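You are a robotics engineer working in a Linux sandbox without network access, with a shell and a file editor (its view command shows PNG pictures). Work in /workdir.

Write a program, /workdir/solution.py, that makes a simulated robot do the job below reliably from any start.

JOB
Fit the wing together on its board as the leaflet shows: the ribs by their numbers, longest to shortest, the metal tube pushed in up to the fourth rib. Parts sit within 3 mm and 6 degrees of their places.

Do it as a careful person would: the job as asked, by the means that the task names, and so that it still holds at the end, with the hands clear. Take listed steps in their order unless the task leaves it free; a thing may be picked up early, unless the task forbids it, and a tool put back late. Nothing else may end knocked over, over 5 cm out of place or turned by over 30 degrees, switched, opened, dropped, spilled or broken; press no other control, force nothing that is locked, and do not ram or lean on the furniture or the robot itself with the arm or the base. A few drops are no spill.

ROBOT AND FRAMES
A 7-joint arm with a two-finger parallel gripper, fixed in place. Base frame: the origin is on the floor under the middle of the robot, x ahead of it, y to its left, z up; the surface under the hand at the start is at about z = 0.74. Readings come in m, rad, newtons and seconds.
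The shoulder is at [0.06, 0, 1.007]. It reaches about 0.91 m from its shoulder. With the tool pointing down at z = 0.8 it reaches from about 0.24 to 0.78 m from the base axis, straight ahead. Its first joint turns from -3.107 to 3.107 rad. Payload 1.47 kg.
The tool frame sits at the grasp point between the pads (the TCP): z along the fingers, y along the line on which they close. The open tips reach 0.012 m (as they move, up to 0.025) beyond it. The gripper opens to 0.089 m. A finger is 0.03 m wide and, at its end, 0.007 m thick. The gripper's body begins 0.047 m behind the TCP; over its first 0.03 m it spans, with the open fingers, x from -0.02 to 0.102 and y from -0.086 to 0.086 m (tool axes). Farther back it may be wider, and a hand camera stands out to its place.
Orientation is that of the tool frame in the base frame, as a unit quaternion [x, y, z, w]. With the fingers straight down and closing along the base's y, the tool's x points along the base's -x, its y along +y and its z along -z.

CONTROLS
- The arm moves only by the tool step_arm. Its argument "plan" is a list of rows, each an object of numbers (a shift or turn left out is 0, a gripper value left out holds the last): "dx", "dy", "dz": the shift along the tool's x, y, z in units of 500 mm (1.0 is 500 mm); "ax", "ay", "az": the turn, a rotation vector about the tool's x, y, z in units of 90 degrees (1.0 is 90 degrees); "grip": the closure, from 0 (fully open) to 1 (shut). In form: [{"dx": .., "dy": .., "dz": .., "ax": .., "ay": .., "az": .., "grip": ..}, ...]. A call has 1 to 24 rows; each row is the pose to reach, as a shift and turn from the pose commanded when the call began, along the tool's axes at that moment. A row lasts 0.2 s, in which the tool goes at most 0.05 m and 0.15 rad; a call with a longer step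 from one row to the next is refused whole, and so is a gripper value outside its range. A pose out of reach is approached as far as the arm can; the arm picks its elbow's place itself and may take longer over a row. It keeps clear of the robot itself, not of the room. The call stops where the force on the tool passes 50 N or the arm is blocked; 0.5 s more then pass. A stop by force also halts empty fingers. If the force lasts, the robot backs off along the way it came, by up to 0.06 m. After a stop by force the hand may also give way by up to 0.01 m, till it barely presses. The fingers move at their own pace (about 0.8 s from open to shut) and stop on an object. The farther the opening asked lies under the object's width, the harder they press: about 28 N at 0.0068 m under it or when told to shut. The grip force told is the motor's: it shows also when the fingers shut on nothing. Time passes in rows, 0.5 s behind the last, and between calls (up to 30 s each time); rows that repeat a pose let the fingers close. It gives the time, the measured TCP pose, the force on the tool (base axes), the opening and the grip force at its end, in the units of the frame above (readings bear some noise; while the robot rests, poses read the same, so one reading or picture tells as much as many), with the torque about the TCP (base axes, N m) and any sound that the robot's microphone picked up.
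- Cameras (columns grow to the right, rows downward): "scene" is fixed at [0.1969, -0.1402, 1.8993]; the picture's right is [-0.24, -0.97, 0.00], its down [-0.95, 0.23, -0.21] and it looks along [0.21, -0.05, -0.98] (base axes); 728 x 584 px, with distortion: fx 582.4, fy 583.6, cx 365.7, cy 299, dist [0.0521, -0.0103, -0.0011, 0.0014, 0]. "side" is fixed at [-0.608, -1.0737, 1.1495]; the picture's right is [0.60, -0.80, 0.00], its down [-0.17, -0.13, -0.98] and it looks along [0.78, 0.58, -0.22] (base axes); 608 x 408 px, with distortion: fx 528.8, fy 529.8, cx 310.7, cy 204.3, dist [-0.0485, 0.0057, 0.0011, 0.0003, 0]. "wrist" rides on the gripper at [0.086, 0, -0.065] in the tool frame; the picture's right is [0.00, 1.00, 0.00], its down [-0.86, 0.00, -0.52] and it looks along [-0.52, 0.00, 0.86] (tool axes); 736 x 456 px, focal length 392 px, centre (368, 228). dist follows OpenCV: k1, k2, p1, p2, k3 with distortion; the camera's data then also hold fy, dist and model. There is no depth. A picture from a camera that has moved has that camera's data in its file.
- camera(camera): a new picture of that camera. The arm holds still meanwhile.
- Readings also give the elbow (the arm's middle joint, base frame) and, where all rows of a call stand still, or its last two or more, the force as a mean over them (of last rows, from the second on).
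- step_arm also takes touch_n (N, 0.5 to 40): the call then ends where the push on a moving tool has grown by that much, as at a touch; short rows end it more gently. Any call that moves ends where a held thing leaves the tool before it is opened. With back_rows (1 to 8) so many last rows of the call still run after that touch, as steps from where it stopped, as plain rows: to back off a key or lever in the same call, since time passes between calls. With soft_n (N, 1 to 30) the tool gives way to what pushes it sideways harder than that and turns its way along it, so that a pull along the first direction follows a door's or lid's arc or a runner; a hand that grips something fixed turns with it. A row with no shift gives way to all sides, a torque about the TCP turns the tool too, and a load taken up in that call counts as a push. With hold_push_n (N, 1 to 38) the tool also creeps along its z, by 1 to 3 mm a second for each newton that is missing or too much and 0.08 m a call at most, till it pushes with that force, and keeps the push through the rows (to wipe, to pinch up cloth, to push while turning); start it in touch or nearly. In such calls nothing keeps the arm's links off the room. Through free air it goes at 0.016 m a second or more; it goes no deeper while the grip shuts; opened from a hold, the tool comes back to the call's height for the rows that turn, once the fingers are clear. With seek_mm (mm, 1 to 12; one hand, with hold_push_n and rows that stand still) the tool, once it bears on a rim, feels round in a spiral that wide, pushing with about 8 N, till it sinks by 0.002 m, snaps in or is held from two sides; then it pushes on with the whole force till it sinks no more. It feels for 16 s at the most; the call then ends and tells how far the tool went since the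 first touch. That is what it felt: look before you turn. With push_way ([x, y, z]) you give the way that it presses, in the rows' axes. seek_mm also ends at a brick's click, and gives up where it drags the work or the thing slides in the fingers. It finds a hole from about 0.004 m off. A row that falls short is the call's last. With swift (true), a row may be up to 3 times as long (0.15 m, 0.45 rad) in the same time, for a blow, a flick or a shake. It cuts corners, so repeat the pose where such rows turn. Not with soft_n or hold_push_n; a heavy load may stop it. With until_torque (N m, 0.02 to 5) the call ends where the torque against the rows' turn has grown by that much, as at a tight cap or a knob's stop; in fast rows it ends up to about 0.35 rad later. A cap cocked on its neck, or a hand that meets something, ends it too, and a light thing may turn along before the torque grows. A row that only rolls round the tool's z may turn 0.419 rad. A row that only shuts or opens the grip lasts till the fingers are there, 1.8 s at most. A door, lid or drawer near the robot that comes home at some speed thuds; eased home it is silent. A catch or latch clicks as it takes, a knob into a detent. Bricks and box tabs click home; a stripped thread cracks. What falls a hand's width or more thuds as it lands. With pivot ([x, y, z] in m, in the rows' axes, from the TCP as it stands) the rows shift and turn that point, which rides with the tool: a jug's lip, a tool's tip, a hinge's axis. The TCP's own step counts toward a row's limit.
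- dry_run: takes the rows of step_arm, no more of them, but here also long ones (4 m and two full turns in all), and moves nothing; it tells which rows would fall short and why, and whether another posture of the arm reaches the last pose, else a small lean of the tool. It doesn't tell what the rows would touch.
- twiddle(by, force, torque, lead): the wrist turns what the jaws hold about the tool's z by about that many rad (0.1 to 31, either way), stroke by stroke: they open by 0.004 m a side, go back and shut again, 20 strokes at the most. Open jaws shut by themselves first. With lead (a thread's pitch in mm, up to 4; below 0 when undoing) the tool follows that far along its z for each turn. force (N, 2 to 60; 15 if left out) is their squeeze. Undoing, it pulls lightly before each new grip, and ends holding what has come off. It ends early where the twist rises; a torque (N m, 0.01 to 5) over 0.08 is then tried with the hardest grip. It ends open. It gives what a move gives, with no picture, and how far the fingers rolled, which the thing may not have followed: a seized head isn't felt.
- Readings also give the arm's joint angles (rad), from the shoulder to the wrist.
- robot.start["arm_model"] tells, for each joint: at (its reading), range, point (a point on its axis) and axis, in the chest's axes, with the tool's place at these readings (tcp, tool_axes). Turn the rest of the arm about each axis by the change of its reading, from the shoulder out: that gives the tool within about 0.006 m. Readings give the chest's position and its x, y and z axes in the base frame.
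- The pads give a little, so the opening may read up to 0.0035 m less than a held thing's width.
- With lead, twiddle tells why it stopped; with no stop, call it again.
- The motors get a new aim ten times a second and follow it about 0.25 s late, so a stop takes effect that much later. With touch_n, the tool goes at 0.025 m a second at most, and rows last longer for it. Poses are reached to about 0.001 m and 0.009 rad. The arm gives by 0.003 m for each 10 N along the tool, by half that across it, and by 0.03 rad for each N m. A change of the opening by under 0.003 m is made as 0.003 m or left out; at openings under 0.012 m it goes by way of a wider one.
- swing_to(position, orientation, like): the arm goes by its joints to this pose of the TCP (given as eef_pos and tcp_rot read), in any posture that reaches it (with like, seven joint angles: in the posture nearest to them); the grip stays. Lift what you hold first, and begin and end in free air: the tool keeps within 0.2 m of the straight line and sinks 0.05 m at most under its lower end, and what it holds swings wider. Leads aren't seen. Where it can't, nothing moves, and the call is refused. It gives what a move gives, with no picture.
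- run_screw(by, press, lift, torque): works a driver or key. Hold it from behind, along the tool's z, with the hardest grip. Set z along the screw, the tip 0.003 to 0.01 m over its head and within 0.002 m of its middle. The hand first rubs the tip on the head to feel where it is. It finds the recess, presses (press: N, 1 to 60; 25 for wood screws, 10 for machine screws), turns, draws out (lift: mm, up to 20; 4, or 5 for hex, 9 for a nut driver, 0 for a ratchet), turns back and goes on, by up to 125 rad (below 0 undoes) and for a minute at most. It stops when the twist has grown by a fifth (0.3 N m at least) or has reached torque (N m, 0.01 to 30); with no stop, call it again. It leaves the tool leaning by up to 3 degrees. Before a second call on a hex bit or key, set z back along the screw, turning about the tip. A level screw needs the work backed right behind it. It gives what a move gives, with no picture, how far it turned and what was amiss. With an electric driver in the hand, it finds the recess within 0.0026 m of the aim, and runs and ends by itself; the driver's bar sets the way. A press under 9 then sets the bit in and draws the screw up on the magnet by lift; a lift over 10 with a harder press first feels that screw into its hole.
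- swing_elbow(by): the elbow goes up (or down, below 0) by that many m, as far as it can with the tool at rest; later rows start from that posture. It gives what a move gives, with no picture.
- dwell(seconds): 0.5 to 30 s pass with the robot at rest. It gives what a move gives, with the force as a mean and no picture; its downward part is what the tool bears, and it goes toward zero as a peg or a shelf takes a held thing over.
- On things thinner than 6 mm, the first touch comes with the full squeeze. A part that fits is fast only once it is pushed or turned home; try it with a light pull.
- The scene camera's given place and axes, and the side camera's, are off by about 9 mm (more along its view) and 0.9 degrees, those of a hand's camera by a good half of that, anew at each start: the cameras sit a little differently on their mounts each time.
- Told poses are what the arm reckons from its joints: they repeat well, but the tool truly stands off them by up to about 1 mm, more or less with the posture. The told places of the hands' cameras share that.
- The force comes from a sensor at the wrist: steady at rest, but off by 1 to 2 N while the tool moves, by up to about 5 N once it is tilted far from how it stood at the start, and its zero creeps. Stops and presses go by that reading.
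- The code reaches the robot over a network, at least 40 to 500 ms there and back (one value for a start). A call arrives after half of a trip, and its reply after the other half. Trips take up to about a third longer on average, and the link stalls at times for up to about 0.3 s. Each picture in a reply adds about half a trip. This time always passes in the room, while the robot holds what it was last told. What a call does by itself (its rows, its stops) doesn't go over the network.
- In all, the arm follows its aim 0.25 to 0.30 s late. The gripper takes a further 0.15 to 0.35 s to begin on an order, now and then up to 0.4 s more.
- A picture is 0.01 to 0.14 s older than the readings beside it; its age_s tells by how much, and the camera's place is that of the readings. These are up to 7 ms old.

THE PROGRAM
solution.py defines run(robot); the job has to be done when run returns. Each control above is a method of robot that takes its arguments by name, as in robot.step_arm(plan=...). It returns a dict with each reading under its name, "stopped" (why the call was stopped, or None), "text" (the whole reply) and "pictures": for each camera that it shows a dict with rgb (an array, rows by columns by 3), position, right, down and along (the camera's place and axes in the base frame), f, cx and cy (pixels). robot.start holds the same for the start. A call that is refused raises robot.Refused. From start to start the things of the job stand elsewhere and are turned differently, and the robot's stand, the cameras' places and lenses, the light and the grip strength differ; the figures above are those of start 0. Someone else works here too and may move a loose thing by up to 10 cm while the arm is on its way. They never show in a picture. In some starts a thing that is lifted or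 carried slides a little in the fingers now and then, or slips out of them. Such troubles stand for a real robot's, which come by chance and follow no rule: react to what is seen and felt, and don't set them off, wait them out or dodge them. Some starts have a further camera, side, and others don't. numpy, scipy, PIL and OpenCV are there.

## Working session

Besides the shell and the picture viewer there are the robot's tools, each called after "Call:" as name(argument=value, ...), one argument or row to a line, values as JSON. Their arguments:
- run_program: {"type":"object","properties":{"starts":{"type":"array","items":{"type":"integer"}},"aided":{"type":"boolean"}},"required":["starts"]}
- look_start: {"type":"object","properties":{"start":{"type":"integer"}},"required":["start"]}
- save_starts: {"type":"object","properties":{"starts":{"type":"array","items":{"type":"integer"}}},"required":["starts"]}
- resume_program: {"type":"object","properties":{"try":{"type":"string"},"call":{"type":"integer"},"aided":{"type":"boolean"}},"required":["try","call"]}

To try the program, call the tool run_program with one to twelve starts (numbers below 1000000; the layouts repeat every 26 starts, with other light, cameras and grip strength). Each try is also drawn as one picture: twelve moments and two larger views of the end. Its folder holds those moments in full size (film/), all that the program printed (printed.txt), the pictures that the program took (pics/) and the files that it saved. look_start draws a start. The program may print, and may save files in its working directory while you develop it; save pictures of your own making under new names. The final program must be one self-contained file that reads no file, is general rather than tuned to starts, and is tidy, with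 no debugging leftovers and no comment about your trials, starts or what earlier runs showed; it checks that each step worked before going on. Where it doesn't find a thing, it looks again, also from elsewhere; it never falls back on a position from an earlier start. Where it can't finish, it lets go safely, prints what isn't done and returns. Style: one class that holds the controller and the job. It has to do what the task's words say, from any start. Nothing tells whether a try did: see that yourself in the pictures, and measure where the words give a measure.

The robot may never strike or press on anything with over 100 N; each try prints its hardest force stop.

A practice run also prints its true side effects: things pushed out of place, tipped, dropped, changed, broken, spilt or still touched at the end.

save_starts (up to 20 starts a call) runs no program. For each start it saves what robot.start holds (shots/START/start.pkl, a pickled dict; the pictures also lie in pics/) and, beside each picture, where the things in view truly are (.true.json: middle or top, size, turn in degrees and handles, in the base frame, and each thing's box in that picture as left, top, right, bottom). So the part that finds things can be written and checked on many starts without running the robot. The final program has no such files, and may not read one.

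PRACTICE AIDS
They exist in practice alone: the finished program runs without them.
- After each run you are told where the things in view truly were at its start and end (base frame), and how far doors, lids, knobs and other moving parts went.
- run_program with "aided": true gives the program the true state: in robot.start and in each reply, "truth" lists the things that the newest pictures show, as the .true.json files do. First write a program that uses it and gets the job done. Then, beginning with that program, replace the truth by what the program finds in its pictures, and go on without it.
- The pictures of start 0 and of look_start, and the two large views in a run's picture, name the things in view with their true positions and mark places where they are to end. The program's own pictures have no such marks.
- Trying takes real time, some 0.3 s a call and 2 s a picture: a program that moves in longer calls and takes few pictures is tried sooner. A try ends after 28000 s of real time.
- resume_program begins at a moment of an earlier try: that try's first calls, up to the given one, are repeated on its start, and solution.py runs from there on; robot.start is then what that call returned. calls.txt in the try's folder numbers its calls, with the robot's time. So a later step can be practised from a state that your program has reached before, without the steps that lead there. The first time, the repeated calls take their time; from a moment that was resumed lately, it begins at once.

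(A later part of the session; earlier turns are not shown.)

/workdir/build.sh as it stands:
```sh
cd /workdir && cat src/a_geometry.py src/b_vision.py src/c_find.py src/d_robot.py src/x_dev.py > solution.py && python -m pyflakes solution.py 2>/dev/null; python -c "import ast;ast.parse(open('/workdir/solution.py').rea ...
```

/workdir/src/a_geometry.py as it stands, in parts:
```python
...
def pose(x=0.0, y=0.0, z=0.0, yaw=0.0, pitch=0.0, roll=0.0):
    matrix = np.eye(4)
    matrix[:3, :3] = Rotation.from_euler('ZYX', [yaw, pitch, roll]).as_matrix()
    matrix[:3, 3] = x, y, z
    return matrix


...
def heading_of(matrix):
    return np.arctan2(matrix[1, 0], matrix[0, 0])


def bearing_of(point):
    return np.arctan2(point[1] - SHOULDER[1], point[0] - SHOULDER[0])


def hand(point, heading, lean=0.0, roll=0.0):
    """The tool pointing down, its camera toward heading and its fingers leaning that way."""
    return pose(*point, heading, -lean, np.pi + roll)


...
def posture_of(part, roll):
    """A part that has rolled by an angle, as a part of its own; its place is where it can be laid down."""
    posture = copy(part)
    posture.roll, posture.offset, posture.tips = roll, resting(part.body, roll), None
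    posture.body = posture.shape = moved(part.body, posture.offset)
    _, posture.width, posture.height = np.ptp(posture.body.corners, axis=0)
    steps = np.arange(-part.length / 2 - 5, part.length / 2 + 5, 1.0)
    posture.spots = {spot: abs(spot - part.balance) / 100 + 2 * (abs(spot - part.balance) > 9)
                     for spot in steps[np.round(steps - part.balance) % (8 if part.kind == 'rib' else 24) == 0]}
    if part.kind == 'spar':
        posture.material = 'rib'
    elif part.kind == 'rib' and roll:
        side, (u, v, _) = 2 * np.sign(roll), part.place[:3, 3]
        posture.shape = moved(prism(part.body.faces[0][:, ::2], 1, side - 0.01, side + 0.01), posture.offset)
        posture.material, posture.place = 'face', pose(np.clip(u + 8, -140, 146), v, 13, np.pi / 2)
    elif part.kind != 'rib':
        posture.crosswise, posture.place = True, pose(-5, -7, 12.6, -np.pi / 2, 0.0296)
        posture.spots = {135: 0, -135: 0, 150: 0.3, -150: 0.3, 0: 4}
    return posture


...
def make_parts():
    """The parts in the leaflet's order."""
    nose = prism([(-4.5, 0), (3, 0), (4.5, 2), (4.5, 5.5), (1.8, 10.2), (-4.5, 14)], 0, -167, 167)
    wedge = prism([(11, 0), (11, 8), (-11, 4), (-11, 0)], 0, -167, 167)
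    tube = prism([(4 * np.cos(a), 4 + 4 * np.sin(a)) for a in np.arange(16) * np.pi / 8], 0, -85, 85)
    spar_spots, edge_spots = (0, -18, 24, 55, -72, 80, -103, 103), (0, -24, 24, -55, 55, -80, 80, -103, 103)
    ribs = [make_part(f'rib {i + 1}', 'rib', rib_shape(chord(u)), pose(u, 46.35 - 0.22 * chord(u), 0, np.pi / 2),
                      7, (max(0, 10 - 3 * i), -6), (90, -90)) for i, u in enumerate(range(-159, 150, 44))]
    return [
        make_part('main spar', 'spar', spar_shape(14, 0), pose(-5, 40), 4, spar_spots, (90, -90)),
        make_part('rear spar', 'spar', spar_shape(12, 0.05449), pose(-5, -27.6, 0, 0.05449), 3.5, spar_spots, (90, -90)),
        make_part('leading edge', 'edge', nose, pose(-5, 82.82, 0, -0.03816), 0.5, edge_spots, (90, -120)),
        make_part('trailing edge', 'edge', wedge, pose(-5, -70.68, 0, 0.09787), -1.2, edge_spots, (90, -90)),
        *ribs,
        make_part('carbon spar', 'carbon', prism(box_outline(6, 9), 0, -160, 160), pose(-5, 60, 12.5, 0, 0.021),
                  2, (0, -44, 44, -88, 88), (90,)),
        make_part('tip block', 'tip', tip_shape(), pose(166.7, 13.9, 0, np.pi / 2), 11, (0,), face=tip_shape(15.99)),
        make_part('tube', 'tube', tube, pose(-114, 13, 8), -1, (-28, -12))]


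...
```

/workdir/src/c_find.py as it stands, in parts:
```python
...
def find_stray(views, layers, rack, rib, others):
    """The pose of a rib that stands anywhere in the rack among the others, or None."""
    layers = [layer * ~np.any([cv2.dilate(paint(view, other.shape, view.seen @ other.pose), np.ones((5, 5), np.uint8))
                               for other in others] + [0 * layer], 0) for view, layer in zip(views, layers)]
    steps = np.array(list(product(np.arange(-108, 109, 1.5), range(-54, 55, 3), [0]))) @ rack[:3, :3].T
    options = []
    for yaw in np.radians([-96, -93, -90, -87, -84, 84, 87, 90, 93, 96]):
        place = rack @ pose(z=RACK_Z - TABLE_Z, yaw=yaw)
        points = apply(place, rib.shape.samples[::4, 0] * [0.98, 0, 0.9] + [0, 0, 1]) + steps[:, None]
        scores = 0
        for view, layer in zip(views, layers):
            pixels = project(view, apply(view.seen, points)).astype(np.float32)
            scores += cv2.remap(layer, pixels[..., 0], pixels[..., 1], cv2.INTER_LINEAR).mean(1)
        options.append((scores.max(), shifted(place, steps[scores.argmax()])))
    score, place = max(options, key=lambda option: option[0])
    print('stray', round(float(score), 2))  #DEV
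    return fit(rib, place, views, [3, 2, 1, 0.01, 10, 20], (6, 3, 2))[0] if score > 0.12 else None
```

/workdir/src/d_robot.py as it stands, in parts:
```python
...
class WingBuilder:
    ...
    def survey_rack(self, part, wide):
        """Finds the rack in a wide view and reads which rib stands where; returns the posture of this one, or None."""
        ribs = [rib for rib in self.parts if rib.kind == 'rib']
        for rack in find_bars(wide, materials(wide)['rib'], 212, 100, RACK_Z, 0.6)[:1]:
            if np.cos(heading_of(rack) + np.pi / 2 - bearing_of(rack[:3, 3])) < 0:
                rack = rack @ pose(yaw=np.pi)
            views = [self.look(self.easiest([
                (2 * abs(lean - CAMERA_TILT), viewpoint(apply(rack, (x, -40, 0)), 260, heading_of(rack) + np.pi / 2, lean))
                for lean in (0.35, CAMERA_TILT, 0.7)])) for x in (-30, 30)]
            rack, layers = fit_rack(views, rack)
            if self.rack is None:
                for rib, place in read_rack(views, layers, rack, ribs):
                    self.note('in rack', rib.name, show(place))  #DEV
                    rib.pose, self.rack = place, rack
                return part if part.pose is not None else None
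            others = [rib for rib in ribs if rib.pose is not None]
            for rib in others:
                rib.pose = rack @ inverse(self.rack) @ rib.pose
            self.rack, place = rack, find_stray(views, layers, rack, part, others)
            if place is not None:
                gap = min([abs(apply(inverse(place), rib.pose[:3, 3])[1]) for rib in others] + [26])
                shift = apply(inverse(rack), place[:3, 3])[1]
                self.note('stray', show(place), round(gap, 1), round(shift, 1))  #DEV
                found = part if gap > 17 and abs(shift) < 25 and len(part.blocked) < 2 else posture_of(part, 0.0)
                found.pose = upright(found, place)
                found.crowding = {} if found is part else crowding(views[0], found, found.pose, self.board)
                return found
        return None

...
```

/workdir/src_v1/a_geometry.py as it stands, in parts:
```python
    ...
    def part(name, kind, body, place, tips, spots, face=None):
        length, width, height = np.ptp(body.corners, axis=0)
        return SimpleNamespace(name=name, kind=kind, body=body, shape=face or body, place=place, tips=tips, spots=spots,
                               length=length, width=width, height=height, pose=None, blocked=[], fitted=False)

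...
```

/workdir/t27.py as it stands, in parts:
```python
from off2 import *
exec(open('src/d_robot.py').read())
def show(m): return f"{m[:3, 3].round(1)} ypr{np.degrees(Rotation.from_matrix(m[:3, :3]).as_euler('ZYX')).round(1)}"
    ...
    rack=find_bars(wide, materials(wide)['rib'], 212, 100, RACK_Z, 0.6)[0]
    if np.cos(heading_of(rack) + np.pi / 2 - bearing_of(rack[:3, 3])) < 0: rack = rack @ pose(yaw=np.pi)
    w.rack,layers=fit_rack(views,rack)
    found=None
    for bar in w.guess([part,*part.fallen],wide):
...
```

```bash
cd /workdir && python - <<'E'
import re
def sub(f,a,b):
    s=open(f).read(); assert s.count(a)==1,(f,a,s.count(a)); open(f,'w').write(s.replace(a,b))
sub('src/a_geometry.py','''    steps = np.arange(-part.length / 2 - 5, part.length / 2 + 5, 1.0)
    posture.spots = {spot: abs(spot - part.balance) / 100 + 2 * (abs(spot - part.balance) > 9)
                     for spot in steps[np.round(steps - part.balance) % (8 if part.kind == 'rib' else 24) == 0]}
''','''    posture.spots = {part.balance + step: abs(step) / 100 + 2 * (abs(step) > 9)
                     for step in range(-168, 169, 8 if part.kind == 'rib' else 24)
                     if abs(part.balance + step) < part.length / 2 + 5}
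''')
sub('src/a_geometry.py',"7, (max(0, 10 - 3 * i), -6), (90, -90)) for","7, (max(0, 10 - 3 * i), -6), (90, -90, 50, -50)) for")
sub('src/a_geometry.py','''def hand(point,''','''def aligned(matrix, other):
    """A pose, turned end for end if that makes it head the same way as another."""
    return matrix @ pose(yaw=np.pi * (matrix[:3, 0] @ other[:3, 0] < 0))


def hand(point,''')
sub('src/c_find.py',"np.radians([-96, -93, -90, -87, -84, 84, 87, 90, 93, 96])","np.radians(np.arange(80, 101, 2.5))")
sub('src/d_robot.py','''            if np.cos(heading_of(rack) + np.pi / 2 - bearing_of(rack[:3, 3])) < 0:
                rack = rack @ pose(yaw=np.pi)
''','''            rack = aligned(rack, pose(yaw=bearing_of(rack[:3, 3]) - np.pi / 2))
''')
sub('src/d_robot.py',"rib.pose, self.rack = place, rack\n","rib.pose, self.rack = place, aligned(rack, place @ pose(yaw=-np.pi / 2))\n")
sub('src/d_robot.py','''            others = [rib for rib in ribs if rib.pose is not None]
''','''            rack, others = aligned(rack, self.rack), [rib for rib in ribs if rib.pose is not None]
''')
E
sed -i 's/    w.rack,layers=fit_rack(views,rack)/    w.rack,layers=fit_rack(views,rack); w.rack=aligned(w.rack,[p for p in w.parts if p.kind=="rib" and p.pose is not None][0].pose@pose(yaw=-np.pi\/2))/' t27.py
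python t27.py 2>&1 | cut -c1-220
```

```text
018_start2 38 rib 1
    guesses [(1.95, array([140., 593.]))]
    id 50 [148.7 589.3 731.3] ypr[ 63.3   5.8 -19.9] 0.49
stray 0.83
    stray [139.9 588.1 741.7] ypr[60.1 -0.6 -0. ] [np.float64(38.1), np.float64(168.2), np.float64(14.0), np.float64(90.1), np.float64(142.1), np.float64(12.1), np.float64(64.2)] [ 74.85 -43.25   1.68]
    roll 30 {-80: 0.06, -72: 0.08, -64: 0.12, -56: 0.14, -48: 0.17, -40: 0.28, -32: 0.39, -24: 0.54, -16: 0.74, -8: 0.85, 0: 0.96, 7: 1.0, 15: 1.0, 23: 1.0, 31: 1.0, 39: 1.0, 47: 1.0, 55: 1.0, 63: 1.0, 71: 1.0, 79: 1.0}
    grip 4.21 [-80.2   3.9  23.8] ypr[  0.   0. 180.] [107.2 523.2 760.1] ypr[ 63.3   5.8 180. ] 8.9
    t 4.0
018_start3 57 rib 5
    guesses [(1.98, array([182., 662.]))]
    id 50 [180.  664.2 746.4] ypr[18.1 -0.4 40.3] 0.91
stray 0.69
    stray [180.3 661.4 743.5] ypr[16.4  0.2  0. ] [np.float64(92.2), np.float64(37.5), np.float64(14.5)] [28.6   4.13  3.46]
    roll 90 {-65: 0.24, -57: 0.44, -49: 0.67, -41: 0.86, -33: 1.0, -25: 1.0, -17: 1.0, -9: 1.0, -1: 1.0, 6: 1.0, 14: 1.0, 22: 1.0, 30: 0.89, 38: 0.69, 46: 0.47, 54: 0.25, 62: 0.06, 70: 0.0}
    grip 3.91 [66.4  1.8 26.2] ypr[  0.   -9.7 180. ] [244.2 680.9 777.8] ypr[ 18.1 -10.1 180. ] 19.6
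    t 4.2
018_start8 36 rib 2
    guesses [(1.96, array([191., 528.]))]
    id 90 [193.3 526.1 738.5] ypr[46.1  0.2 -0.4] 0.98
stray -0.02
    roll 90 {-72: 0.01, -64: 0.0, -56: 0.0, -48: 0.03, -40: 0.12, -32: 0.12, -24: 0.12, -16: 0.17, -8: 0.26, 0: 0.31, 7: 0.29, 15: 0.29, 23: 0.32, 31: 0.32, 39: 0.32, 47: 0.29, 55: 0.26, 63: 0.14, 71: 0.11, 79: 0.0}
    grip 3.14 [-56.5   5.   24. ] ypr[  0.   0. 180.] [150.6 488.8 762.5] ypr[ 46.1   0.  180. ] 15.8
    t 4.2
018_start9 54 rib 6
    guesses [(1.98, array([ 81., 709.]))]
    id 90 [ 82.2 704.9 750.5] ypr[35.8 -0.8  1.9] 0.99
stray 0.61
    stray [ 76.6 711.6 742.9] ypr[36.1  0.3  0. ] [np.float64(86.2), np.float64(34.1)] [-21.32   7.56   2.87]
    roll 90 {-65: 0.25, -57: 0.49, -49: 0.72, -41: 0.93, -33: 1.0, -25: 1.0, -17: 1.0, -9: 1.0, -1: 1.0, 6: 1.0, 14: 1.0, 22: 1.0, 30: 0.81, 38: 0.6, 46: 0.38, 54: 0.15, 62: 0.0}
    grip 4.81 [53.7  1.7 27.6] ypr[  0.  -20.1 180. ] [124.8 737.6 778.1] ypr[ 35.8 -20.1 180. ] 19.1
    t 4.0
018_start12 36 rib 2
    guesses [(1.97, array([504., 152.]))]
    id 90 [505.  147.6 740.3] ypr[23.3  0.1  0.2] 0.98
stray 1.25
    stray [511.7 159.9 744.4] ypr[25.9 -0.1  0. ] [np.float64(203.9), np.float64(22.2), np.float64(126.0), np.float64(177.9), np.float64(48.1), np.float64(100.0)] [109.2  -56.89   4.37]
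    roll 90 {-72: 0.33, -64: 0.28, -56: 0.22, -48: 0.17, -40: 0.14, -32: 0.1, -24: 0.06, -16: 0.06, -8: 0.08, 0: 0.14, 7: 0.25, 15: 0.36, 23: 0.42, 31: 0.47, 39: 0.5, 47: 0.49, 55: 0.46, 63: 0.43, 71: 0.39, 79: 0.33}
    grip 2.16 [-0.5  0.4 23.9] ypr[  0.   0. 180.] [504.4 147.7 764.1] ypr[ 23.3   0.  180. ] 25.0
    t 4.1
018_start7 49 rib 2
    guesses [(1.93, array([158., 612.]))]
    id -90 [156.9 614.9 750.8] ypr[50.1 -0.5 -0.9] 0.96
stray 0.84
    stray [160.9 609.1 743.7] ypr[49.2 -0.1  0. ] [np.float64(124.8), np.float64(57.1), np.float64(46.8), np.float64(98.8), np.float64(31.2), np.float64(20.9)] [33.65 -2.04  3.74]
    roll -90 {-72: 0.01, -64: 0.17, -56: 0.38, -48: 0.61, -40: 0.83, -32: 1.0, -24: 1.0, -16: 1.0, -8: 1.0, 0: 1.0, 7: 1.0, 15: 1.0, 23: 1.0, 31: 0.99, 39: 0.81, 47: 0.6, 55: 0.39, 63: 0.17, 71: 0.06, 79: 0.0}
    grip 3.51 [-72.5  -6.8  23.9] ypr[  0.   0. 180.] [115.6 554.9 774.7] ypr[ 50.1   0.  180. ] 12.2
    t 3.7
018_start18 36 rib 2
    guesses []
stray 0.84
    stray [574.2 358.5 744.3] ypr[ 6.8  0.  -0. ] [np.float64(129.7), np.float64(52.4), np.float64(51.6), np.float64(103.7), np.float64(26.4), np.float64(25.7)] [ 38.57 -14.81   4.35]
    roll 0 {-72: 0.0, -64: 0.0, -56: 0.0, -48: 0.11, -40: 0.33, -32: 0.56, -24: 0.78, -16: 1.0, -8: 1.0, 0: 1.0, 7: 1.0, 15: 1.0, 23: 1.0, 31: 1.0, 39: 1.0, 47: 1.0, 55: 0.78, 63: 0.56, 71: 0.33, 79: 0.11}
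    grip 3.14 [-56.5   0.   26.4] ypr[  0.   0. 180.] [518.1 351.9 770.7] ypr[  6.8   0.  180. ] 4.0
    t 2.5
018_start23 33 rib 1
    guesses []
stray 0.85
    stray [133.4 634.4 744.3] ypr[37.3  0.   0. ] [np.float64(62.8), np.float64(67.9), np.float64(115.1), np.float64(10.7), np.float64(41.5), np.float64(88.9), np.float64(36.6)] [-23.68   0.36   4.34]
    roll 0 {-80: 0.03, -72: 0.11, -64: 0.26, -56: 0.49, -48: 0.71, -40: 0.86, -32: 1.0, -24: 1.0, -16: 1.0, -8: 1.0, 0: 1.0, 7: 1.0, 15: 1.0, 23: 1.0, 31: 1.0, 39: 0.89, 47: 0.76, 55: 0.62, 63: 0.43, 71: 0.26, 79: 0.15}
    grip 3.8 [-80.2   0.   23.6] ypr[  0.   0. 180.] [ 69.7 585.8 767.9] ypr[ 37.3   0.  180. ] 4.0
    t 2.3
018_start3 33 rib 1
    guesses [(1.87, array([232., 548.]))]
    id 0 [230.  547.8 740.9] ypr[39.2 -0.3 -0.1] 0.6
stray -0.02
    roll 0 {10: 0.5, -6: 0.5}
    grip 7.5 [10.   0.  31.6] ypr[  0.   0. 180.] [237.7 554.1 772.5] ypr[ 39.2   0.  180. ] 4.0
    t 3.4
018_start9 42 rib 4
    guesses [(1.79, array([210., 540.]))]
    id 0 [211.1 541.8 761.7] ypr[38.2  0.8  0. ] 0.7
stray -0.02
    roll 0 {1: 0.5, -6: 0.5}
    grip 7.5 [ 1.   0.  31.6] ypr[  0.   0. 180.] [212.  542.6 793.2] ypr[ 38.2   0.  180. ] 4.0
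    t 3.0
```

```bash
cd /workdir && sh build.sh && echo "LIMIT = 9" >> solution.py && rm -rf src_v4 && cp -r src src_v4
```

```text
(no output)
```

Call:
run_program(
  starts=[57,58,59,62,74,75,76,44,26,27,28,29],
)

```text
start 57: the program ran to its end; ended at 1060 s after 749 calls; force stops 0; side effects: none; picture: runs/020_start57/film.png
truly, at the start (base frame, m): main spar middle [0.686, 0.154, 0.759], turned 48.0 degrees; rear spar middle [0.759, 0.173, 0.758], turned 48.0 degrees; leading edge middle [0.756, 0.09, 0.759], turned 48.0 degrees; trailing edge middle [0.786, 0.063, 0.756], turned 48.0 degrees; carbon spar middle [0.732, 0.111, 0.756], turned 48.0 degrees; joiner tube middle [0.816, 0.036, 0.756], turned 48.0 degrees; plywood rib middle [0.224, 0.66, 0.757], turned -63.0 degrees; plywood rib middle [0.259, 0.59, 0.757], turned -63.0 degrees; plywood rib middle [0.2, 0.707, 0.756], turned -63.0 degrees; plywood rib middle [0.282, 0.544, 0.756], turned -63.0 degrees; plywood rib middle [0.235, 0.637, 0.756], turned -63.0 degrees; plywood rib middle [0.212, 0.683, 0.755], turned -63.0 degrees; plywood rib middle [0.27, 0.567, 0.755], turned -63.0 degrees; plywood rib middle [0.247, 0.614, 0.754], turned -63.0 degrees; wing tip block middle [0.199, 0.39, 0.748], turned -136.0 degrees; building board middle [0.477, 0.336, 0.753], turned -45.0 degrees
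truly, at the end (base frame, m): main spar middle [0.502, 0.367, 0.767], turned -45.0 degrees; rear spar middle [0.455, 0.32, 0.766], turned -42.0 degrees; leading edge middle [0.533, 0.398, 0.767], turned -47.0 degrees; trailing edge middle [0.424, 0.289, 0.764], turned -39.0 degrees; carbon spar middle [0.517, 0.381, 0.777], turned -45.0 degrees; joiner tube middle [0.815, 0.037, 0.756], turned 48.0 degrees; plywood rib middle [0.368, 0.452, 0.773], turned -45.0 degrees; plywood rib middle [0.4, 0.422, 0.773], turned -45.0 degrees; plywood rib middle [0.432, 0.392, 0.772], turned -45.0 degrees; plywood rib middle [0.464, 0.362, 0.772], turned -45.0 degrees; plywood rib middle [0.496, 0.331, 0.772], turned -45.0 degrees; plywood rib middle [0.528, 0.301, 0.771], turned -45.0 degrees; plywood rib middle [0.561, 0.271, 0.771], turned -45.0 degrees; plywood rib middle [0.592, 0.241, 0.77], turned -45.0 degrees; wing tip block middle [0.199, 0.39, 0.748], turned -136.0 degrees; strip rest middle [0.751, 0.095, 0.748], turned -42.0 degrees
tip block: it is nowhere to be seen
tip block: it is nowhere to be seen
tip block: it is nowhere to be seen
tip block: it is nowhere to be seen
tip block: it is nowhere to be seen
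tip block: it is nowhere to be seen
tip block: it is nowhere to be seen
tip block: it is nowhere to be seen
tip block: it is nowhere to be seen
Stopped: dev limit.
Not done: tip block, tube

start 58: the program ran to its end; ended at 714 s after 462 calls; force stops 0; side effects: none; picture: runs/020_start58/film.png
truly, at the start (base frame, m): main spar middle [0.5, -0.25, 0.759], turned -2.0 degrees; rear spar middle [0.499, -0.282, 0.758], turned -2.0 degrees; leading edge middle [0.495, -0.345, 0.759], turned -2.0 degrees; trailing edge middle [0.494, -0.385, 0.756], turned -2.0 degrees; carbon spar middle [0.497, -0.313, 0.756], turned -2.0 degrees; joiner tube middle [0.493, -0.426, 0.756], turned -2.0 degrees; plywood rib middle [0.445, 0.392, 0.757], turned -111.0 degrees; plywood rib middle [0.417, 0.319, 0.757], turned -111.0 degrees; plywood rib middle [0.463, 0.441, 0.756], turned -111.0 degrees; plywood rib middle [0.398, 0.271, 0.756], turned -111.0 degrees; plywood rib middle [0.435, 0.368, 0.756], turned -111.0 degrees; plywood rib middle [0.454, 0.416, 0.755], turned -111.0 degrees; plywood rib middle [0.408, 0.295, 0.755], turned -111.0 degrees; plywood rib middle [0.426, 0.343, 0.754], turned -111.0 degrees; wing tip block middle [0.489, 0.568, 0.748], turned 84.0 degrees; rib rack middle [0.431, 0.356, 0.745], turned -111.0 degrees
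truly, at the end (base frame, m): main spar middle [0.465, 0.003, 0.767], turned -90.0 degrees; rear spar middle [0.397, 0.003, 0.766], turned -87.0 degrees; leading edge middle [0.508, 0.005, 0.767], turned -92.0 degrees; trailing edge middle [0.354, 0.005, 0.764], turned -84.0 degrees; carbon spar middle [0.485, 0.005, 0.777], turned -90.0 degrees; joiner tube middle [0.438, 0.113, 0.772], turned -90.0 degrees; plywood rib middle [0.43, 0.158, 0.773], turned -90.0 degrees; plywood rib middle [0.431, 0.114, 0.773], turned -90.0 degrees; plywood rib middle [0.433, 0.07, 0.772], turned -90.0 degrees; plywood rib middle [0.434, 0.026, 0.772], turned -90.0 degrees; plywood rib middle [0.435, -0.018, 0.772], turned -90.0 degrees; plywood rib middle [0.436, -0.062, 0.771], turned -90.0 degrees; plywood rib middle [0.438, -0.106, 0.771], turned -90.0 degrees; plywood rib middle [0.439, -0.15, 0.77], turned -90.0 degrees; wing tip block middle [0.439, -0.167, 0.768], turned -90.0 degrees; rib rack middle [0.431, 0.355, 0.745], turned -111.0 degrees
The wing is assembled.

start 59: the program ran to its end; ended at 777 s after 559 calls; force stops 0; side effects: none; picture: runs/020_start59/film.png
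truly, at the start (base frame, m): main spar middle [0.641, 0.243, 0.747], turned 43.0 degrees; rear spar middle [0.597, 0.113, 0.758], turned 47.0 degrees; leading edge middle [0.643, 0.07, 0.759], turned 47.0 degrees; trailing edge middle [0.672, 0.043, 0.756], turned 47.0 degrees; carbon spar middle [0.619, 0.092, 0.756], turned 47.0 degrees; joiner tube middle [0.702, 0.015, 0.756], turned 47.0 degrees; plywood rib middle [0.106, 0.657, 0.757], turned -39.0 degrees; plywood rib middle [0.166, 0.608, 0.757], turned -39.0 degrees; plywood rib middle [0.066, 0.69, 0.756], turned -39.0 degrees; plywood rib middle [0.207, 0.575, 0.756], turned -39.0 degrees; plywood rib middle [0.126, 0.64, 0.756], turned -39.0 degrees; plywood rib middle [0.086, 0.673, 0.755], turned -39.0 degrees; plywood rib middle [0.187, 0.591, 0.755], turned -39.0 degrees; plywood rib middle [0.146, 0.624, 0.754], turned -39.0 degrees; wing tip block middle [-0.073, 0.636, 0.748], turned 42.0 degrees; building board middle [0.336, 0.336, 0.753], turned -45.0 degrees
truly, at the end (base frame, m): main spar middle [0.362, 0.367, 0.767], turned -45.0 degrees; rear spar middle [0.314, 0.319, 0.766], turned -42.0 degrees; leading edge middle [0.391, 0.398, 0.767], turned -47.0 degrees; trailing edge middle [0.282, 0.289, 0.764], turned -39.0 degrees; carbon spar middle [0.376, 0.381, 0.777], turned -45.0 degrees; joiner tube middle [0.265, 0.425, 0.772], turned -45.0 degrees; plywood rib middle [0.227, 0.451, 0.773], turned -45.0 degrees; plywood rib middle [0.259, 0.421, 0.773], turned -45.0 degrees; plywood rib middle [0.291, 0.391, 0.772], turned -45.0 degrees; plywood rib middle [0.324, 0.361, 0.772], turned -45.0 degrees; plywood rib middle [0.355, 0.331, 0.772], turned -45.0 degrees; plywood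 rib middle [0.388, 0.301, 0.771], turned -45.0 degrees; plywood rib middle [0.42, 0.27, 0.771], turned -45.0 degrees; plywood rib middle [0.452, 0.24, 0.77], turned -45.0 degrees; wing tip block middle [0.464, 0.228, 0.768], turned -45.0 degrees; rib rack middle [0.137, 0.632, 0.745], turned -39.0 degrees
main spar: the fingers did not get round it
tip block: it slipped out of the fingers
tip block: the fingers did not get round it
The wing is assembled.

start 62: the program ran to its end; ended at 526 s after 357 calls; force stops 0; side effects: wing rib5 is still touched; picture: runs/020_start62/film.png
truly, at the start (base frame, m): main spar middle [0.437, -0.406, 0.759], turned 0.0 degrees; rear spar middle [0.437, -0.438, 0.758], turned 0.0 degrees; leading edge middle [0.49, -0.66, 0.747], turned 167.0 degrees; trailing edge middle [0.436, -0.541, 0.756], turned 0.0 degrees; carbon spar middle [0.436, -0.469, 0.756], turned 0.0 degrees; joiner tube middle [0.435, -0.582, 0.756], turned 0.0 degrees; plywood rib middle [0.409, 0.288, 0.757], turned -87.0 degrees; plywood rib middle [0.413, 0.21, 0.757], turned -87.0 degrees; plywood rib middle [0.406, 0.34, 0.756], turned -87.0 degrees; plywood rib middle [0.416, 0.158, 0.756], turned -87.0 degrees; plywood rib middle [0.41, 0.262, 0.756], turned -87.0 degrees; plywood rib middle [0.407, 0.314, 0.755], turned -87.0 degrees; plywood rib middle [0.414, 0.184, 0.755], turned -87.0 degrees; plywood rib middle [0.411, 0.236, 0.754], turned -87.0 degrees; wing tip block middle [0.541, 0.339, 0.748], turned -13.0 degrees; building board middle [0.425, -0.15, 0.753], turned -90.0 degrees
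truly, at the end (base frame, m): main spar middle [0.465, -0.146, 0.767], turned -90.0 degrees; rear spar middle [0.397, -0.146, 0.766], turned -87.0 degrees; leading edge middle [0.508, -0.146, 0.767], turned -92.0 degrees; trailing edge middle [0.354, -0.145, 0.764], turned -84.0 degrees; carbon spar middle [0.436, -0.469, 0.756], turned 0.0 degrees; joiner tube middle [0.435, -0.582, 0.756], turned 0.0 degrees; plywood rib middle [0.43, 0.009, 0.773], turned -90.0 degrees; plywood rib middle [0.431, -0.035, 0.773], turned -90.0 degrees; plywood rib middle [0.432, -0.079, 0.772], turned -90.0 degrees; plywood rib middle [0.433, -0.123, 0.772], turned -90.0 degrees; plywood rib middle [0.435, -0.174, 0.799], turned -122.0 degrees; plywood rib middle [0.407, 0.314, 0.755], turned -87.0 degrees; plywood rib middle [0.414, 0.184, 0.755], turned -87.0 degrees; plywood rib middle [0.411, 0.236, 0.754], turned -87.0 degrees; wing tip block middle [0.541, 0.339, 0.748], turned -13.0 degrees; building board middle [0.425, -0.15, 0.753], turned -90.0 degrees
leading edge: it does not sit in its place
rib 5: it slipped out of the fingers
Traceback (most recent call last):
  File "solution.py", line 1540, in run
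    EXPERIMENT(d) if EXPERIMENT else d.work()
                                     ~~~~~~^^
  File "solution.py", line 1435, in work
    self.install(part)
    ~~~~~~~~~~~~^^^^^^
  File "solution.py", line 1413, in install
    self.seat(held, feel=found is part)
    ~~~~~~~~~^^^^^^^^^^^^^^^^^^^^^^^^^^
  File "solution.py", line 1299, in seat
    enough = {'rib': 4.5, 'carbon': 6, 'tip': 12.5}.get(part.kind, 1.6 + max(0, -part.tips))
                                                                                ^^^^^^^^^^
TypeError: bad operand type for unary -: 'NoneType'

start 74: the program ran to its end; ended at 667 s after 459 calls; force stops 0; side effects: none; picture: runs/020_start74/film.png
truly, at the start (base frame, m): main spar middle [0.676, 0.201, 0.747], turned 47.0 degrees; rear spar middle [0.679, 0.087, 0.758], turned 46.0 degrees; leading edge middle [0.723, 0.043, 0.759], turned 46.0 degrees; trailing edge middle [0.752, 0.015, 0.756], turned 46.0 degrees; carbon spar middle [0.7, 0.065, 0.756], turned 46.0 degrees; joiner tube middle [0.781, -0.014, 0.756], turned 46.0 degrees; plywood rib middle [0.179, 0.606, 0.757], turned -45.0 degrees; plywood rib middle [0.234, 0.551, 0.757], turned -45.0 degrees; plywood rib middle [0.142, 0.643, 0.756], turned -45.0 degrees; plywood rib middle [0.271, 0.515, 0.756], turned -45.0 degrees; plywood rib middle [0.197, 0.588, 0.756], turned -45.0 degrees; plywood rib middle [0.16, 0.625, 0.755], turned -45.0 degrees; plywood rib middle [0.252, 0.533, 0.755], turned -45.0 degrees; plywood rib middle [0.215, 0.57, 0.754], turned -45.0 degrees; wing tip block middle [0.117, 0.44, 0.748], turned -110.0 degrees; building board middle [0.407, 0.265, 0.753], turned -45.0 degrees
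truly, at the end (base frame, m): main spar middle [0.433, 0.296, 0.767], turned -45.0 degrees; rear spar middle [0.385, 0.248, 0.766], turned -42.0 degrees; leading edge middle [0.462, 0.327, 0.767], turned -47.0 degrees; trailing edge middle [0.353, 0.218, 0.764], turned -39.0 degrees; carbon spar middle [0.448, 0.309, 0.777], turned -45.0 degrees; joiner tube middle [0.336, 0.355, 0.772], turned -45.0 degrees; plywood rib middle [0.298, 0.381, 0.773], turned -45.0 degrees; plywood rib middle [0.33, 0.351, 0.773], turned -45.0 degrees; plywood rib middle [0.362, 0.32, 0.772], turned -45.0 degrees; plywood rib middle [0.394, 0.29, 0.772], turned -45.0 degrees; plywood rib middle [0.426, 0.26, 0.772], turned -45.0 degrees; plywood rib middle [0.458, 0.229, 0.771], turned -45.0 degrees; plywood rib middle [0.49, 0.199, 0.771], turned -45.0 degrees; plywood rib middle [0.522, 0.169, 0.77], turned -45.0 degrees; wing tip block middle [0.534, 0.157, 0.768], turned -45.0 degrees; rib rack middle [0.207, 0.578, 0.745], turned -45.0 degrees
The wing is assembled.

start 75: the program ran to its end; ended at 883 s after 472 calls; force stops 0; side effects: none; picture: runs/020_start75/film.png
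truly, at the start (base frame, m): main spar middle [0.649, 0.175, 0.759], turned 41.0 degrees; rear spar middle [0.67, 0.15, 0.758], turned 41.0 degrees; leading edge middle [0.711, 0.102, 0.759], turned 41.0 degrees; trailing edge middle [0.737, 0.072, 0.756], turned 41.0 degrees; carbon spar middle [0.69, 0.126, 0.756], turned 41.0 degrees; joiner tube middle [0.764, 0.041, 0.756], turned 41.0 degrees; plywood rib middle [0.124, 0.647, 0.757], turned -53.0 degrees; plywood rib middle [0.171, 0.584, 0.757], turned -53.0 degrees; plywood rib middle [0.092, 0.688, 0.756], turned -53.0 degrees; plywood rib middle [0.202, 0.543, 0.756], turned -53.0 degrees; plywood rib middle [0.139, 0.626, 0.756], turned -53.0 degrees; plywood rib middle [0.108, 0.667, 0.755], turned -53.0 degrees; plywood rib middle [0.186, 0.563, 0.755], turned -53.0 degrees; plywood rib middle [0.155, 0.605, 0.754], turned -53.0 degrees; wing tip block middle [0.013, 0.59, 0.748], turned 51.0 degrees; building board middle [0.407, 0.336, 0.753], turned -45.0 degrees
truly, at the end (base frame, m): main spar middle [0.432, 0.366, 0.767], turned -45.0 degrees; rear spar middle [0.384, 0.319, 0.766], turned -42.0 degrees; leading edge middle [0.462, 0.398, 0.767], turned -47.0 degrees; trailing edge middle [0.353, 0.289, 0.764], turned -39.0 degrees; carbon spar middle [0.446, 0.381, 0.777], turned -45.0 degrees; joiner tube middle [0.336, 0.425, 0.772], turned -45.0 degrees; plywood rib middle [0.298, 0.451, 0.773], turned -45.0 degrees; plywood rib middle [0.33, 0.421, 0.773], turned -45.0 degrees; plywood rib middle [0.362, 0.391, 0.772], turned -45.0 degrees; plywood rib middle [0.394, 0.36, 0.772], turned -45.0 degrees; plywood rib middle [0.426, 0.331, 0.772], turned -45.0 degrees; plywood rib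 middle [0.458, 0.301, 0.771], turned -45.0 degrees; plywood rib middle [0.49, 0.27, 0.771], turned -45.0 degrees; plywood rib middle [0.522, 0.24, 0.77], turned -45.0 degrees; wing tip block middle [0.534, 0.228, 0.768], turned -45.0 degrees; rib rack middle [0.148, 0.614, 0.745], turned -53.0 degrees
The wing is assembled.

start 76: the program ran to its end; ended at 797 s after 460 calls; force stops 0; side effects: none; picture: runs/020_start76/film.png
truly, at the start (base frame, m): main spar middle [0.388, -0.294, 0.758], turned 16.0 degrees; rear spar middle [0.427, -0.335, 0.758], turned 9.0 degrees; leading edge middle [0.436, -0.397, 0.759], turned 9.0 degrees; trailing edge middle [0.442, -0.437, 0.756], turned 9.0 degrees; carbon spar middle [0.431, -0.366, 0.756], turned 9.0 degrees; joiner tube middle [0.449, -0.477, 0.756], turned 9.0 degrees; plywood rib middle [0.435, 0.424, 0.757], turned -76.0 degrees; plywood rib middle [0.454, 0.349, 0.757], turned -76.0 degrees; plywood rib middle [0.422, 0.475, 0.756], turned -76.0 degrees; plywood rib middle [0.467, 0.298, 0.756], turned -76.0 degrees; plywood rib middle [0.441, 0.399, 0.756], turned -76.0 degrees; plywood rib middle [0.428, 0.45, 0.755], turned -76.0 degrees; plywood rib middle [0.46, 0.324, 0.755], turned -76.0 degrees; plywood rib middle [0.447, 0.374, 0.754], turned -76.0 degrees; wing tip block middle [0.285, 0.369, 0.748], turned -140.0 degrees; leaflet middle [0.735, 0.097, 0.873], turned -103.0 degrees
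truly, at the end (base frame, m): main spar middle [0.465, 0.003, 0.767], turned -90.0 degrees; rear spar middle [0.397, 0.003, 0.766], turned -87.0 degrees; leading edge middle [0.508, 0.005, 0.767], turned -92.0 degrees; trailing edge middle [0.354, 0.005, 0.764], turned -84.0 degrees; carbon spar middle [0.485, 0.004, 0.777], turned -90.0 degrees; joiner tube middle [0.438, 0.113, 0.772], turned -90.0 degrees; plywood rib middle [0.43, 0.158, 0.773], turned -90.0 degrees; plywood rib middle [0.431, 0.114, 0.773], turned -90.0 degrees; plywood rib middle [0.432, 0.07, 0.772], turned -90.0 degrees; plywood rib middle [0.434, 0.026, 0.772], turned -90.0 degrees; plywood rib middle [0.435, -0.018, 0.772], turned -90.0 degrees; plywood rib middle [0.437, -0.062, 0.771], turned -90.0 degrees; plywood rib middle [0.438, -0.106, 0.771], turned -90.0 degrees; plywood rib middle [0.439, -0.15, 0.77], turned -90.0 degrees; wing tip block middle [0.439, -0.167, 0.768], turned -90.0 degrees; rib rack middle [0.444, 0.386, 0.745], turned -76.0 degrees
The wing is assembled.

start 44: the program ran to its end; ended at 776 s after 460 calls; force stops 0; side effects: none; picture: runs/020_start44/film.png
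truly, at the start (base frame, m): main spar middle [0.537, -0.241, 0.759], turned 5.0 degrees; rear spar middle [0.54, -0.273, 0.758], turned 5.0 degrees; leading edge middle [0.544, -0.336, 0.759], turned 5.0 degrees; trailing edge middle [0.548, -0.376, 0.756], turned 5.0 degrees; carbon spar middle [0.541, -0.304, 0.756], turned 5.0 degrees; joiner tube middle [0.551, -0.416, 0.756], turned 5.0 degrees; plywood rib middle [0.58, 0.437, 0.757], turned -83.0 degrees; plywood rib middle [0.589, 0.36, 0.757], turned -83.0 degrees; plywood rib middle [0.574, 0.489, 0.756], turned -83.0 degrees; plywood rib middle [0.596, 0.308, 0.756], turned -83.0 degrees; plywood rib middle [0.583, 0.412, 0.756], turned -83.0 degrees; plywood rib middle [0.577, 0.463, 0.755], turned -83.0 degrees; plywood rib middle [0.593, 0.334, 0.755], turned -83.0 degrees; plywood rib middle [0.586, 0.386, 0.754], turned -83.0 degrees; wing tip block middle [0.4, 0.583, 0.748], turned -134.0 degrees; building board middle [0.425, 0.05, 0.753], turned -90.0 degrees
truly, at the end (base frame, m): main spar middle [0.465, 0.053, 0.767], turned -90.0 degrees; rear spar middle [0.397, 0.053, 0.766], turned -87.0 degrees; leading edge middle [0.507, 0.055, 0.767], turned -92.0 degrees; trailing edge middle [0.354, 0.055, 0.764], turned -84.0 degrees; carbon spar middle [0.485, 0.053, 0.777], turned -90.0 degrees; joiner tube middle [0.439, 0.163, 0.772], turned -90.0 degrees; plywood rib middle [0.43, 0.208, 0.773], turned -90.0 degrees; plywood rib middle [0.431, 0.164, 0.773], turned -90.0 degrees; plywood rib middle [0.432, 0.12, 0.772], turned -90.0 degrees; plywood rib middle [0.434, 0.076, 0.772], turned -90.0 degrees; plywood rib middle [0.435, 0.032, 0.772], turned -90.0 degrees; plywood rib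 middle [0.436, -0.012, 0.771], turned -90.0 degrees; plywood rib middle [0.438, -0.056, 0.771], turned -90.0 degrees; plywood rib middle [0.439, -0.1, 0.77], turned -90.0 degrees; wing tip block middle [0.439, -0.117, 0.768], turned -90.0 degrees; rib rack middle [0.585, 0.4, 0.745], turned -83.0 degrees
The wing is assembled.

start 26: the program ran to its end; ended at 852 s after 469 calls; force stops 0; side effects: none; picture: runs/020_start26/film.png
truly, at the start (base frame, m): main spar middle [0.426, -0.401, 0.759], turned 3.0 degrees; rear spar middle [0.482, -0.715, 0.746], turned -17.0 degrees; leading edge middle [0.43, -0.496, 0.759], turned 3.0 degrees; trailing edge middle [0.432, -0.536, 0.756], turned 3.0 degrees; carbon spar middle [0.428, -0.464, 0.756], turned 3.0 degrees; joiner tube middle [0.435, -0.577, 0.756], turned 3.0 degrees; plywood rib middle [0.458, 0.239, 0.757], turned -96.0 degrees; plywood rib middle [0.45, 0.162, 0.757], turned -96.0 degrees; plywood rib middle [0.463, 0.291, 0.756], turned -96.0 degrees; plywood rib middle [0.444, 0.11, 0.756], turned -96.0 degrees; plywood rib middle [0.455, 0.213, 0.756], turned -96.0 degrees; plywood rib middle [0.461, 0.265, 0.755], turned -96.0 degrees; plywood rib middle [0.447, 0.136, 0.755], turned -96.0 degrees; plywood rib middle [0.453, 0.187, 0.754], turned -96.0 degrees; wing tip block middle [0.308, 0.217, 0.748], turned 139.0 degrees; building board middle [0.425, -0.15, 0.753], turned -90.0 degrees
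truly, at the end (base frame, m): main spar middle [0.465, -0.147, 0.767], turned -90.0 degrees; rear spar middle [0.397, -0.147, 0.766], turned -87.0 degrees; leading edge middle [0.508, -0.145, 0.767], turned -92.0 degrees; trailing edge middle [0.354, -0.145, 0.764], turned -84.0 degrees; carbon spar middle [0.485, -0.146, 0.777], turned -90.0 degrees; joiner tube middle [0.438, -0.037, 0.772], turned -90.0 degrees; plywood rib middle [0.429, 0.008, 0.773], turned -90.0 degrees; plywood rib middle [0.431, -0.035, 0.773], turned -90.0 degrees; plywood rib middle [0.432, -0.079, 0.772], turned -90.0 degrees; plywood rib middle [0.434, -0.124, 0.772], turned -90.0 degrees; plywood rib middle [0.435, -0.167, 0.772], turned -90.0 degrees; plywood rib middle [0.437, -0.211, 0.771], turned -90.0 degrees; plywood rib middle [0.438, -0.255, 0.771], turned -90.0 degrees; plywood rib middle [0.44, -0.3, 0.77], turned -89.0 degrees; wing tip block middle [0.439, -0.317, 0.768], turned -89.0 degrees; rib rack middle [0.454, 0.199, 0.745], turned -96.0 degrees
The wing is assembled.

start 27: the program ran to its end; ended at 798 s after 465 calls; force stops 0; side effects: none; picture: runs/020_start27/film.png
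truly, at the start (base frame, m): main spar middle [0.515, -0.296, 0.759], turned 1.0 degrees; rear spar middle [0.526, -0.335, 0.758], turned -5.0 degrees; leading edge middle [0.519, -0.397, 0.759], turned -5.0 degrees; trailing edge middle [0.516, -0.437, 0.756], turned -5.0 degrees; carbon spar middle [0.522, -0.365, 0.756], turned -5.0 degrees; joiner tube middle [0.512, -0.478, 0.756], turned -5.0 degrees; plywood rib middle [0.505, 0.432, 0.757], turned -97.0 degrees; plywood rib middle [0.496, 0.355, 0.757], turned -97.0 degrees; plywood rib middle [0.511, 0.484, 0.756], turned -97.0 degrees; plywood rib middle [0.489, 0.303, 0.756], turned -97.0 degrees; plywood rib middle [0.502, 0.407, 0.756], turned -97.0 degrees; plywood rib middle [0.508, 0.458, 0.755], turned -97.0 degrees; plywood rib middle [0.492, 0.329, 0.755], turned -97.0 degrees; plywood rib middle [0.499, 0.381, 0.754], turned -97.0 degrees; wing tip block middle [0.336, 0.447, 0.748], turned -15.0 degrees; rib rack middle [0.5, 0.394, 0.745], turned -97.0 degrees
truly, at the end (base frame, m): main spar middle [0.465, 0.003, 0.767], turned -90.0 degrees; rear spar middle [0.398, 0.003, 0.766], turned -87.0 degrees; leading edge middle [0.508, 0.005, 0.767], turned -92.0 degrees; trailing edge middle [0.346, 0.004, 0.768], turned -83.0 degrees; carbon spar middle [0.485, 0.004, 0.777], turned -90.0 degrees; joiner tube middle [0.439, 0.113, 0.772], turned -90.0 degrees; plywood rib middle [0.43, 0.158, 0.773], turned -90.0 degrees; plywood rib middle [0.431, 0.114, 0.773], turned -90.0 degrees; plywood rib middle [0.433, 0.07, 0.772], turned -90.0 degrees; plywood rib middle [0.434, 0.026, 0.772], turned -90.0 degrees; plywood rib middle [0.435, -0.018, 0.772], turned -90.0 degrees; plywood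 rib middle [0.437, -0.062, 0.771], turned -90.0 degrees; plywood rib middle [0.438, -0.106, 0.771], turned -90.0 degrees; plywood rib middle [0.439, -0.15, 0.77], turned -90.0 degrees; wing tip block middle [0.439, -0.167, 0.768], turned -90.0 degrees; rib rack middle [0.5, 0.392, 0.745], turned -97.0 degrees
The wing is assembled.

start 28: the program ran to its end; ended at 697 s after 459 calls; force stops 0; side effects: none; picture: runs/020_start28/film.png
truly, at the start (base frame, m): main spar middle [0.63, 0.248, 0.759], turned 46.0 degrees; rear spar middle [0.653, 0.225, 0.758], turned 46.0 degrees; leading edge middle [0.701, 0.008, 0.747], turned -136.0 degrees; trailing edge middle [0.726, 0.153, 0.756], turned 46.0 degrees; carbon spar middle [0.675, 0.203, 0.756], turned 46.0 degrees; joiner tube middle [0.756, 0.125, 0.756], turned 46.0 degrees; plywood rib middle [0.058, 0.679, 0.757], turned -27.0 degrees; plywood rib middle [0.127, 0.643, 0.757], turned -27.0 degrees; plywood rib middle [0.011, 0.702, 0.756], turned -27.0 degrees; plywood rib middle [0.174, 0.62, 0.756], turned -27.0 degrees; plywood rib middle [0.081, 0.667, 0.756], turned -27.0 degrees; plywood rib middle [0.035, 0.69, 0.755], turned -27.0 degrees; plywood rib middle [0.15, 0.632, 0.755], turned -27.0 degrees; plywood rib middle [0.104, 0.655, 0.754], turned -27.0 degrees; wing tip block middle [0.039, 0.52, 0.748], turned -117.0 degrees; building board middle [0.371, 0.371, 0.753], turned -45.0 degrees
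truly, at the end (base frame, m): main spar middle [0.397, 0.402, 0.767], turned -45.0 degrees; rear spar middle [0.349, 0.354, 0.766], turned -42.0 degrees; leading edge middle [0.426, 0.433, 0.767], turned -47.0 degrees; trailing edge middle [0.318, 0.325, 0.764], turned -39.0 degrees; carbon spar middle [0.411, 0.416, 0.777], turned -45.0 degrees; joiner tube middle [0.3, 0.46, 0.772], turned -45.0 degrees; plywood rib middle [0.263, 0.486, 0.773], turned -45.0 degrees; plywood rib middle [0.295, 0.456, 0.773], turned -45.0 degrees; plywood rib middle [0.327, 0.426, 0.772], turned -45.0 degrees; plywood rib middle [0.359, 0.396, 0.772], turned -45.0 degrees; plywood rib middle [0.391, 0.366, 0.772], turned -45.0 degrees; plywood rib middle [0.423, 0.336, 0.771], turned -45.0 degrees; plywood rib middle [0.455, 0.306, 0.771], turned -45.0 degrees; plywood rib middle [0.487, 0.275, 0.77], turned -45.0 degrees; wing tip block middle [0.499, 0.263, 0.768], turned -44.0 degrees; rib rack middle [0.093, 0.661, 0.745], turned -27.0 degrees
The wing is assembled.

start 29: the program ran to its end; ended at 671 s after 460 calls; force stops 0; side effects: none; picture: runs/020_start29/film.png
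truly, at the start (base frame, m): main spar middle [0.596, 0.234, 0.759], turned 50.0 degrees; rear spar middle [0.774, -0.032, 0.746], turned -148.0 degrees; leading edge middle [0.669, 0.172, 0.759], turned 50.0 degrees; trailing edge middle [0.7, 0.147, 0.756], turned 50.0 degrees; carbon spar middle [0.644, 0.193, 0.756], turned 50.0 degrees; joiner tube middle [0.731, 0.121, 0.756], turned 50.0 degrees; plywood rib middle [0.152, 0.721, 0.757], turned -68.0 degrees; plywood rib middle [0.181, 0.649, 0.757], turned -68.0 degrees; plywood rib middle [0.133, 0.77, 0.756], turned -68.0 degrees; plywood rib middle [0.2, 0.601, 0.756], turned -68.0 degrees; plywood rib middle [0.162, 0.697, 0.756], turned -68.0 degrees; plywood rib middle [0.143, 0.745, 0.755], turned -68.0 degrees; plywood rib middle [0.191, 0.625, 0.755], turned -68.0 degrees; plywood rib middle [0.171, 0.673, 0.754], turned -68.0 degrees; wing tip block middle [0.09, 0.497, 0.748], turned 163.0 degrees; building board middle [0.371, 0.371, 0.753], turned -45.0 degrees
truly, at the end (base frame, m): main spar middle [0.397, 0.402, 0.767], turned -45.0 degrees; rear spar middle [0.349, 0.354, 0.766], turned -42.0 degrees; leading edge middle [0.426, 0.433, 0.767], turned -47.0 degrees; trailing edge middle [0.318, 0.325, 0.764], turned -39.0 degrees; carbon spar middle [0.411, 0.416, 0.777], turned -45.0 degrees; joiner tube middle [0.3, 0.46, 0.772], turned -45.0 degrees; plywood rib middle [0.262, 0.486, 0.773], turned -45.0 degrees; plywood rib middle [0.294, 0.456, 0.773], turned -45.0 degrees; plywood rib middle [0.326, 0.426, 0.772], turned -45.0 degrees; plywood rib middle [0.359, 0.396, 0.772], turned -45.0 degrees; plywood rib middle [0.391, 0.366, 0.772], turned -45.0 degrees; plywood rib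 middle [0.423, 0.336, 0.771], turned -45.0 degrees; plywood rib middle [0.455, 0.306, 0.771], turned -45.0 degrees; plywood rib middle [0.487, 0.276, 0.77], turned -45.0 degrees; wing tip block middle [0.499, 0.263, 0.768], turned -45.0 degrees; rib rack middle [0.167, 0.683, 0.745], turned -68.0 degrees
The wing is assembled.
```

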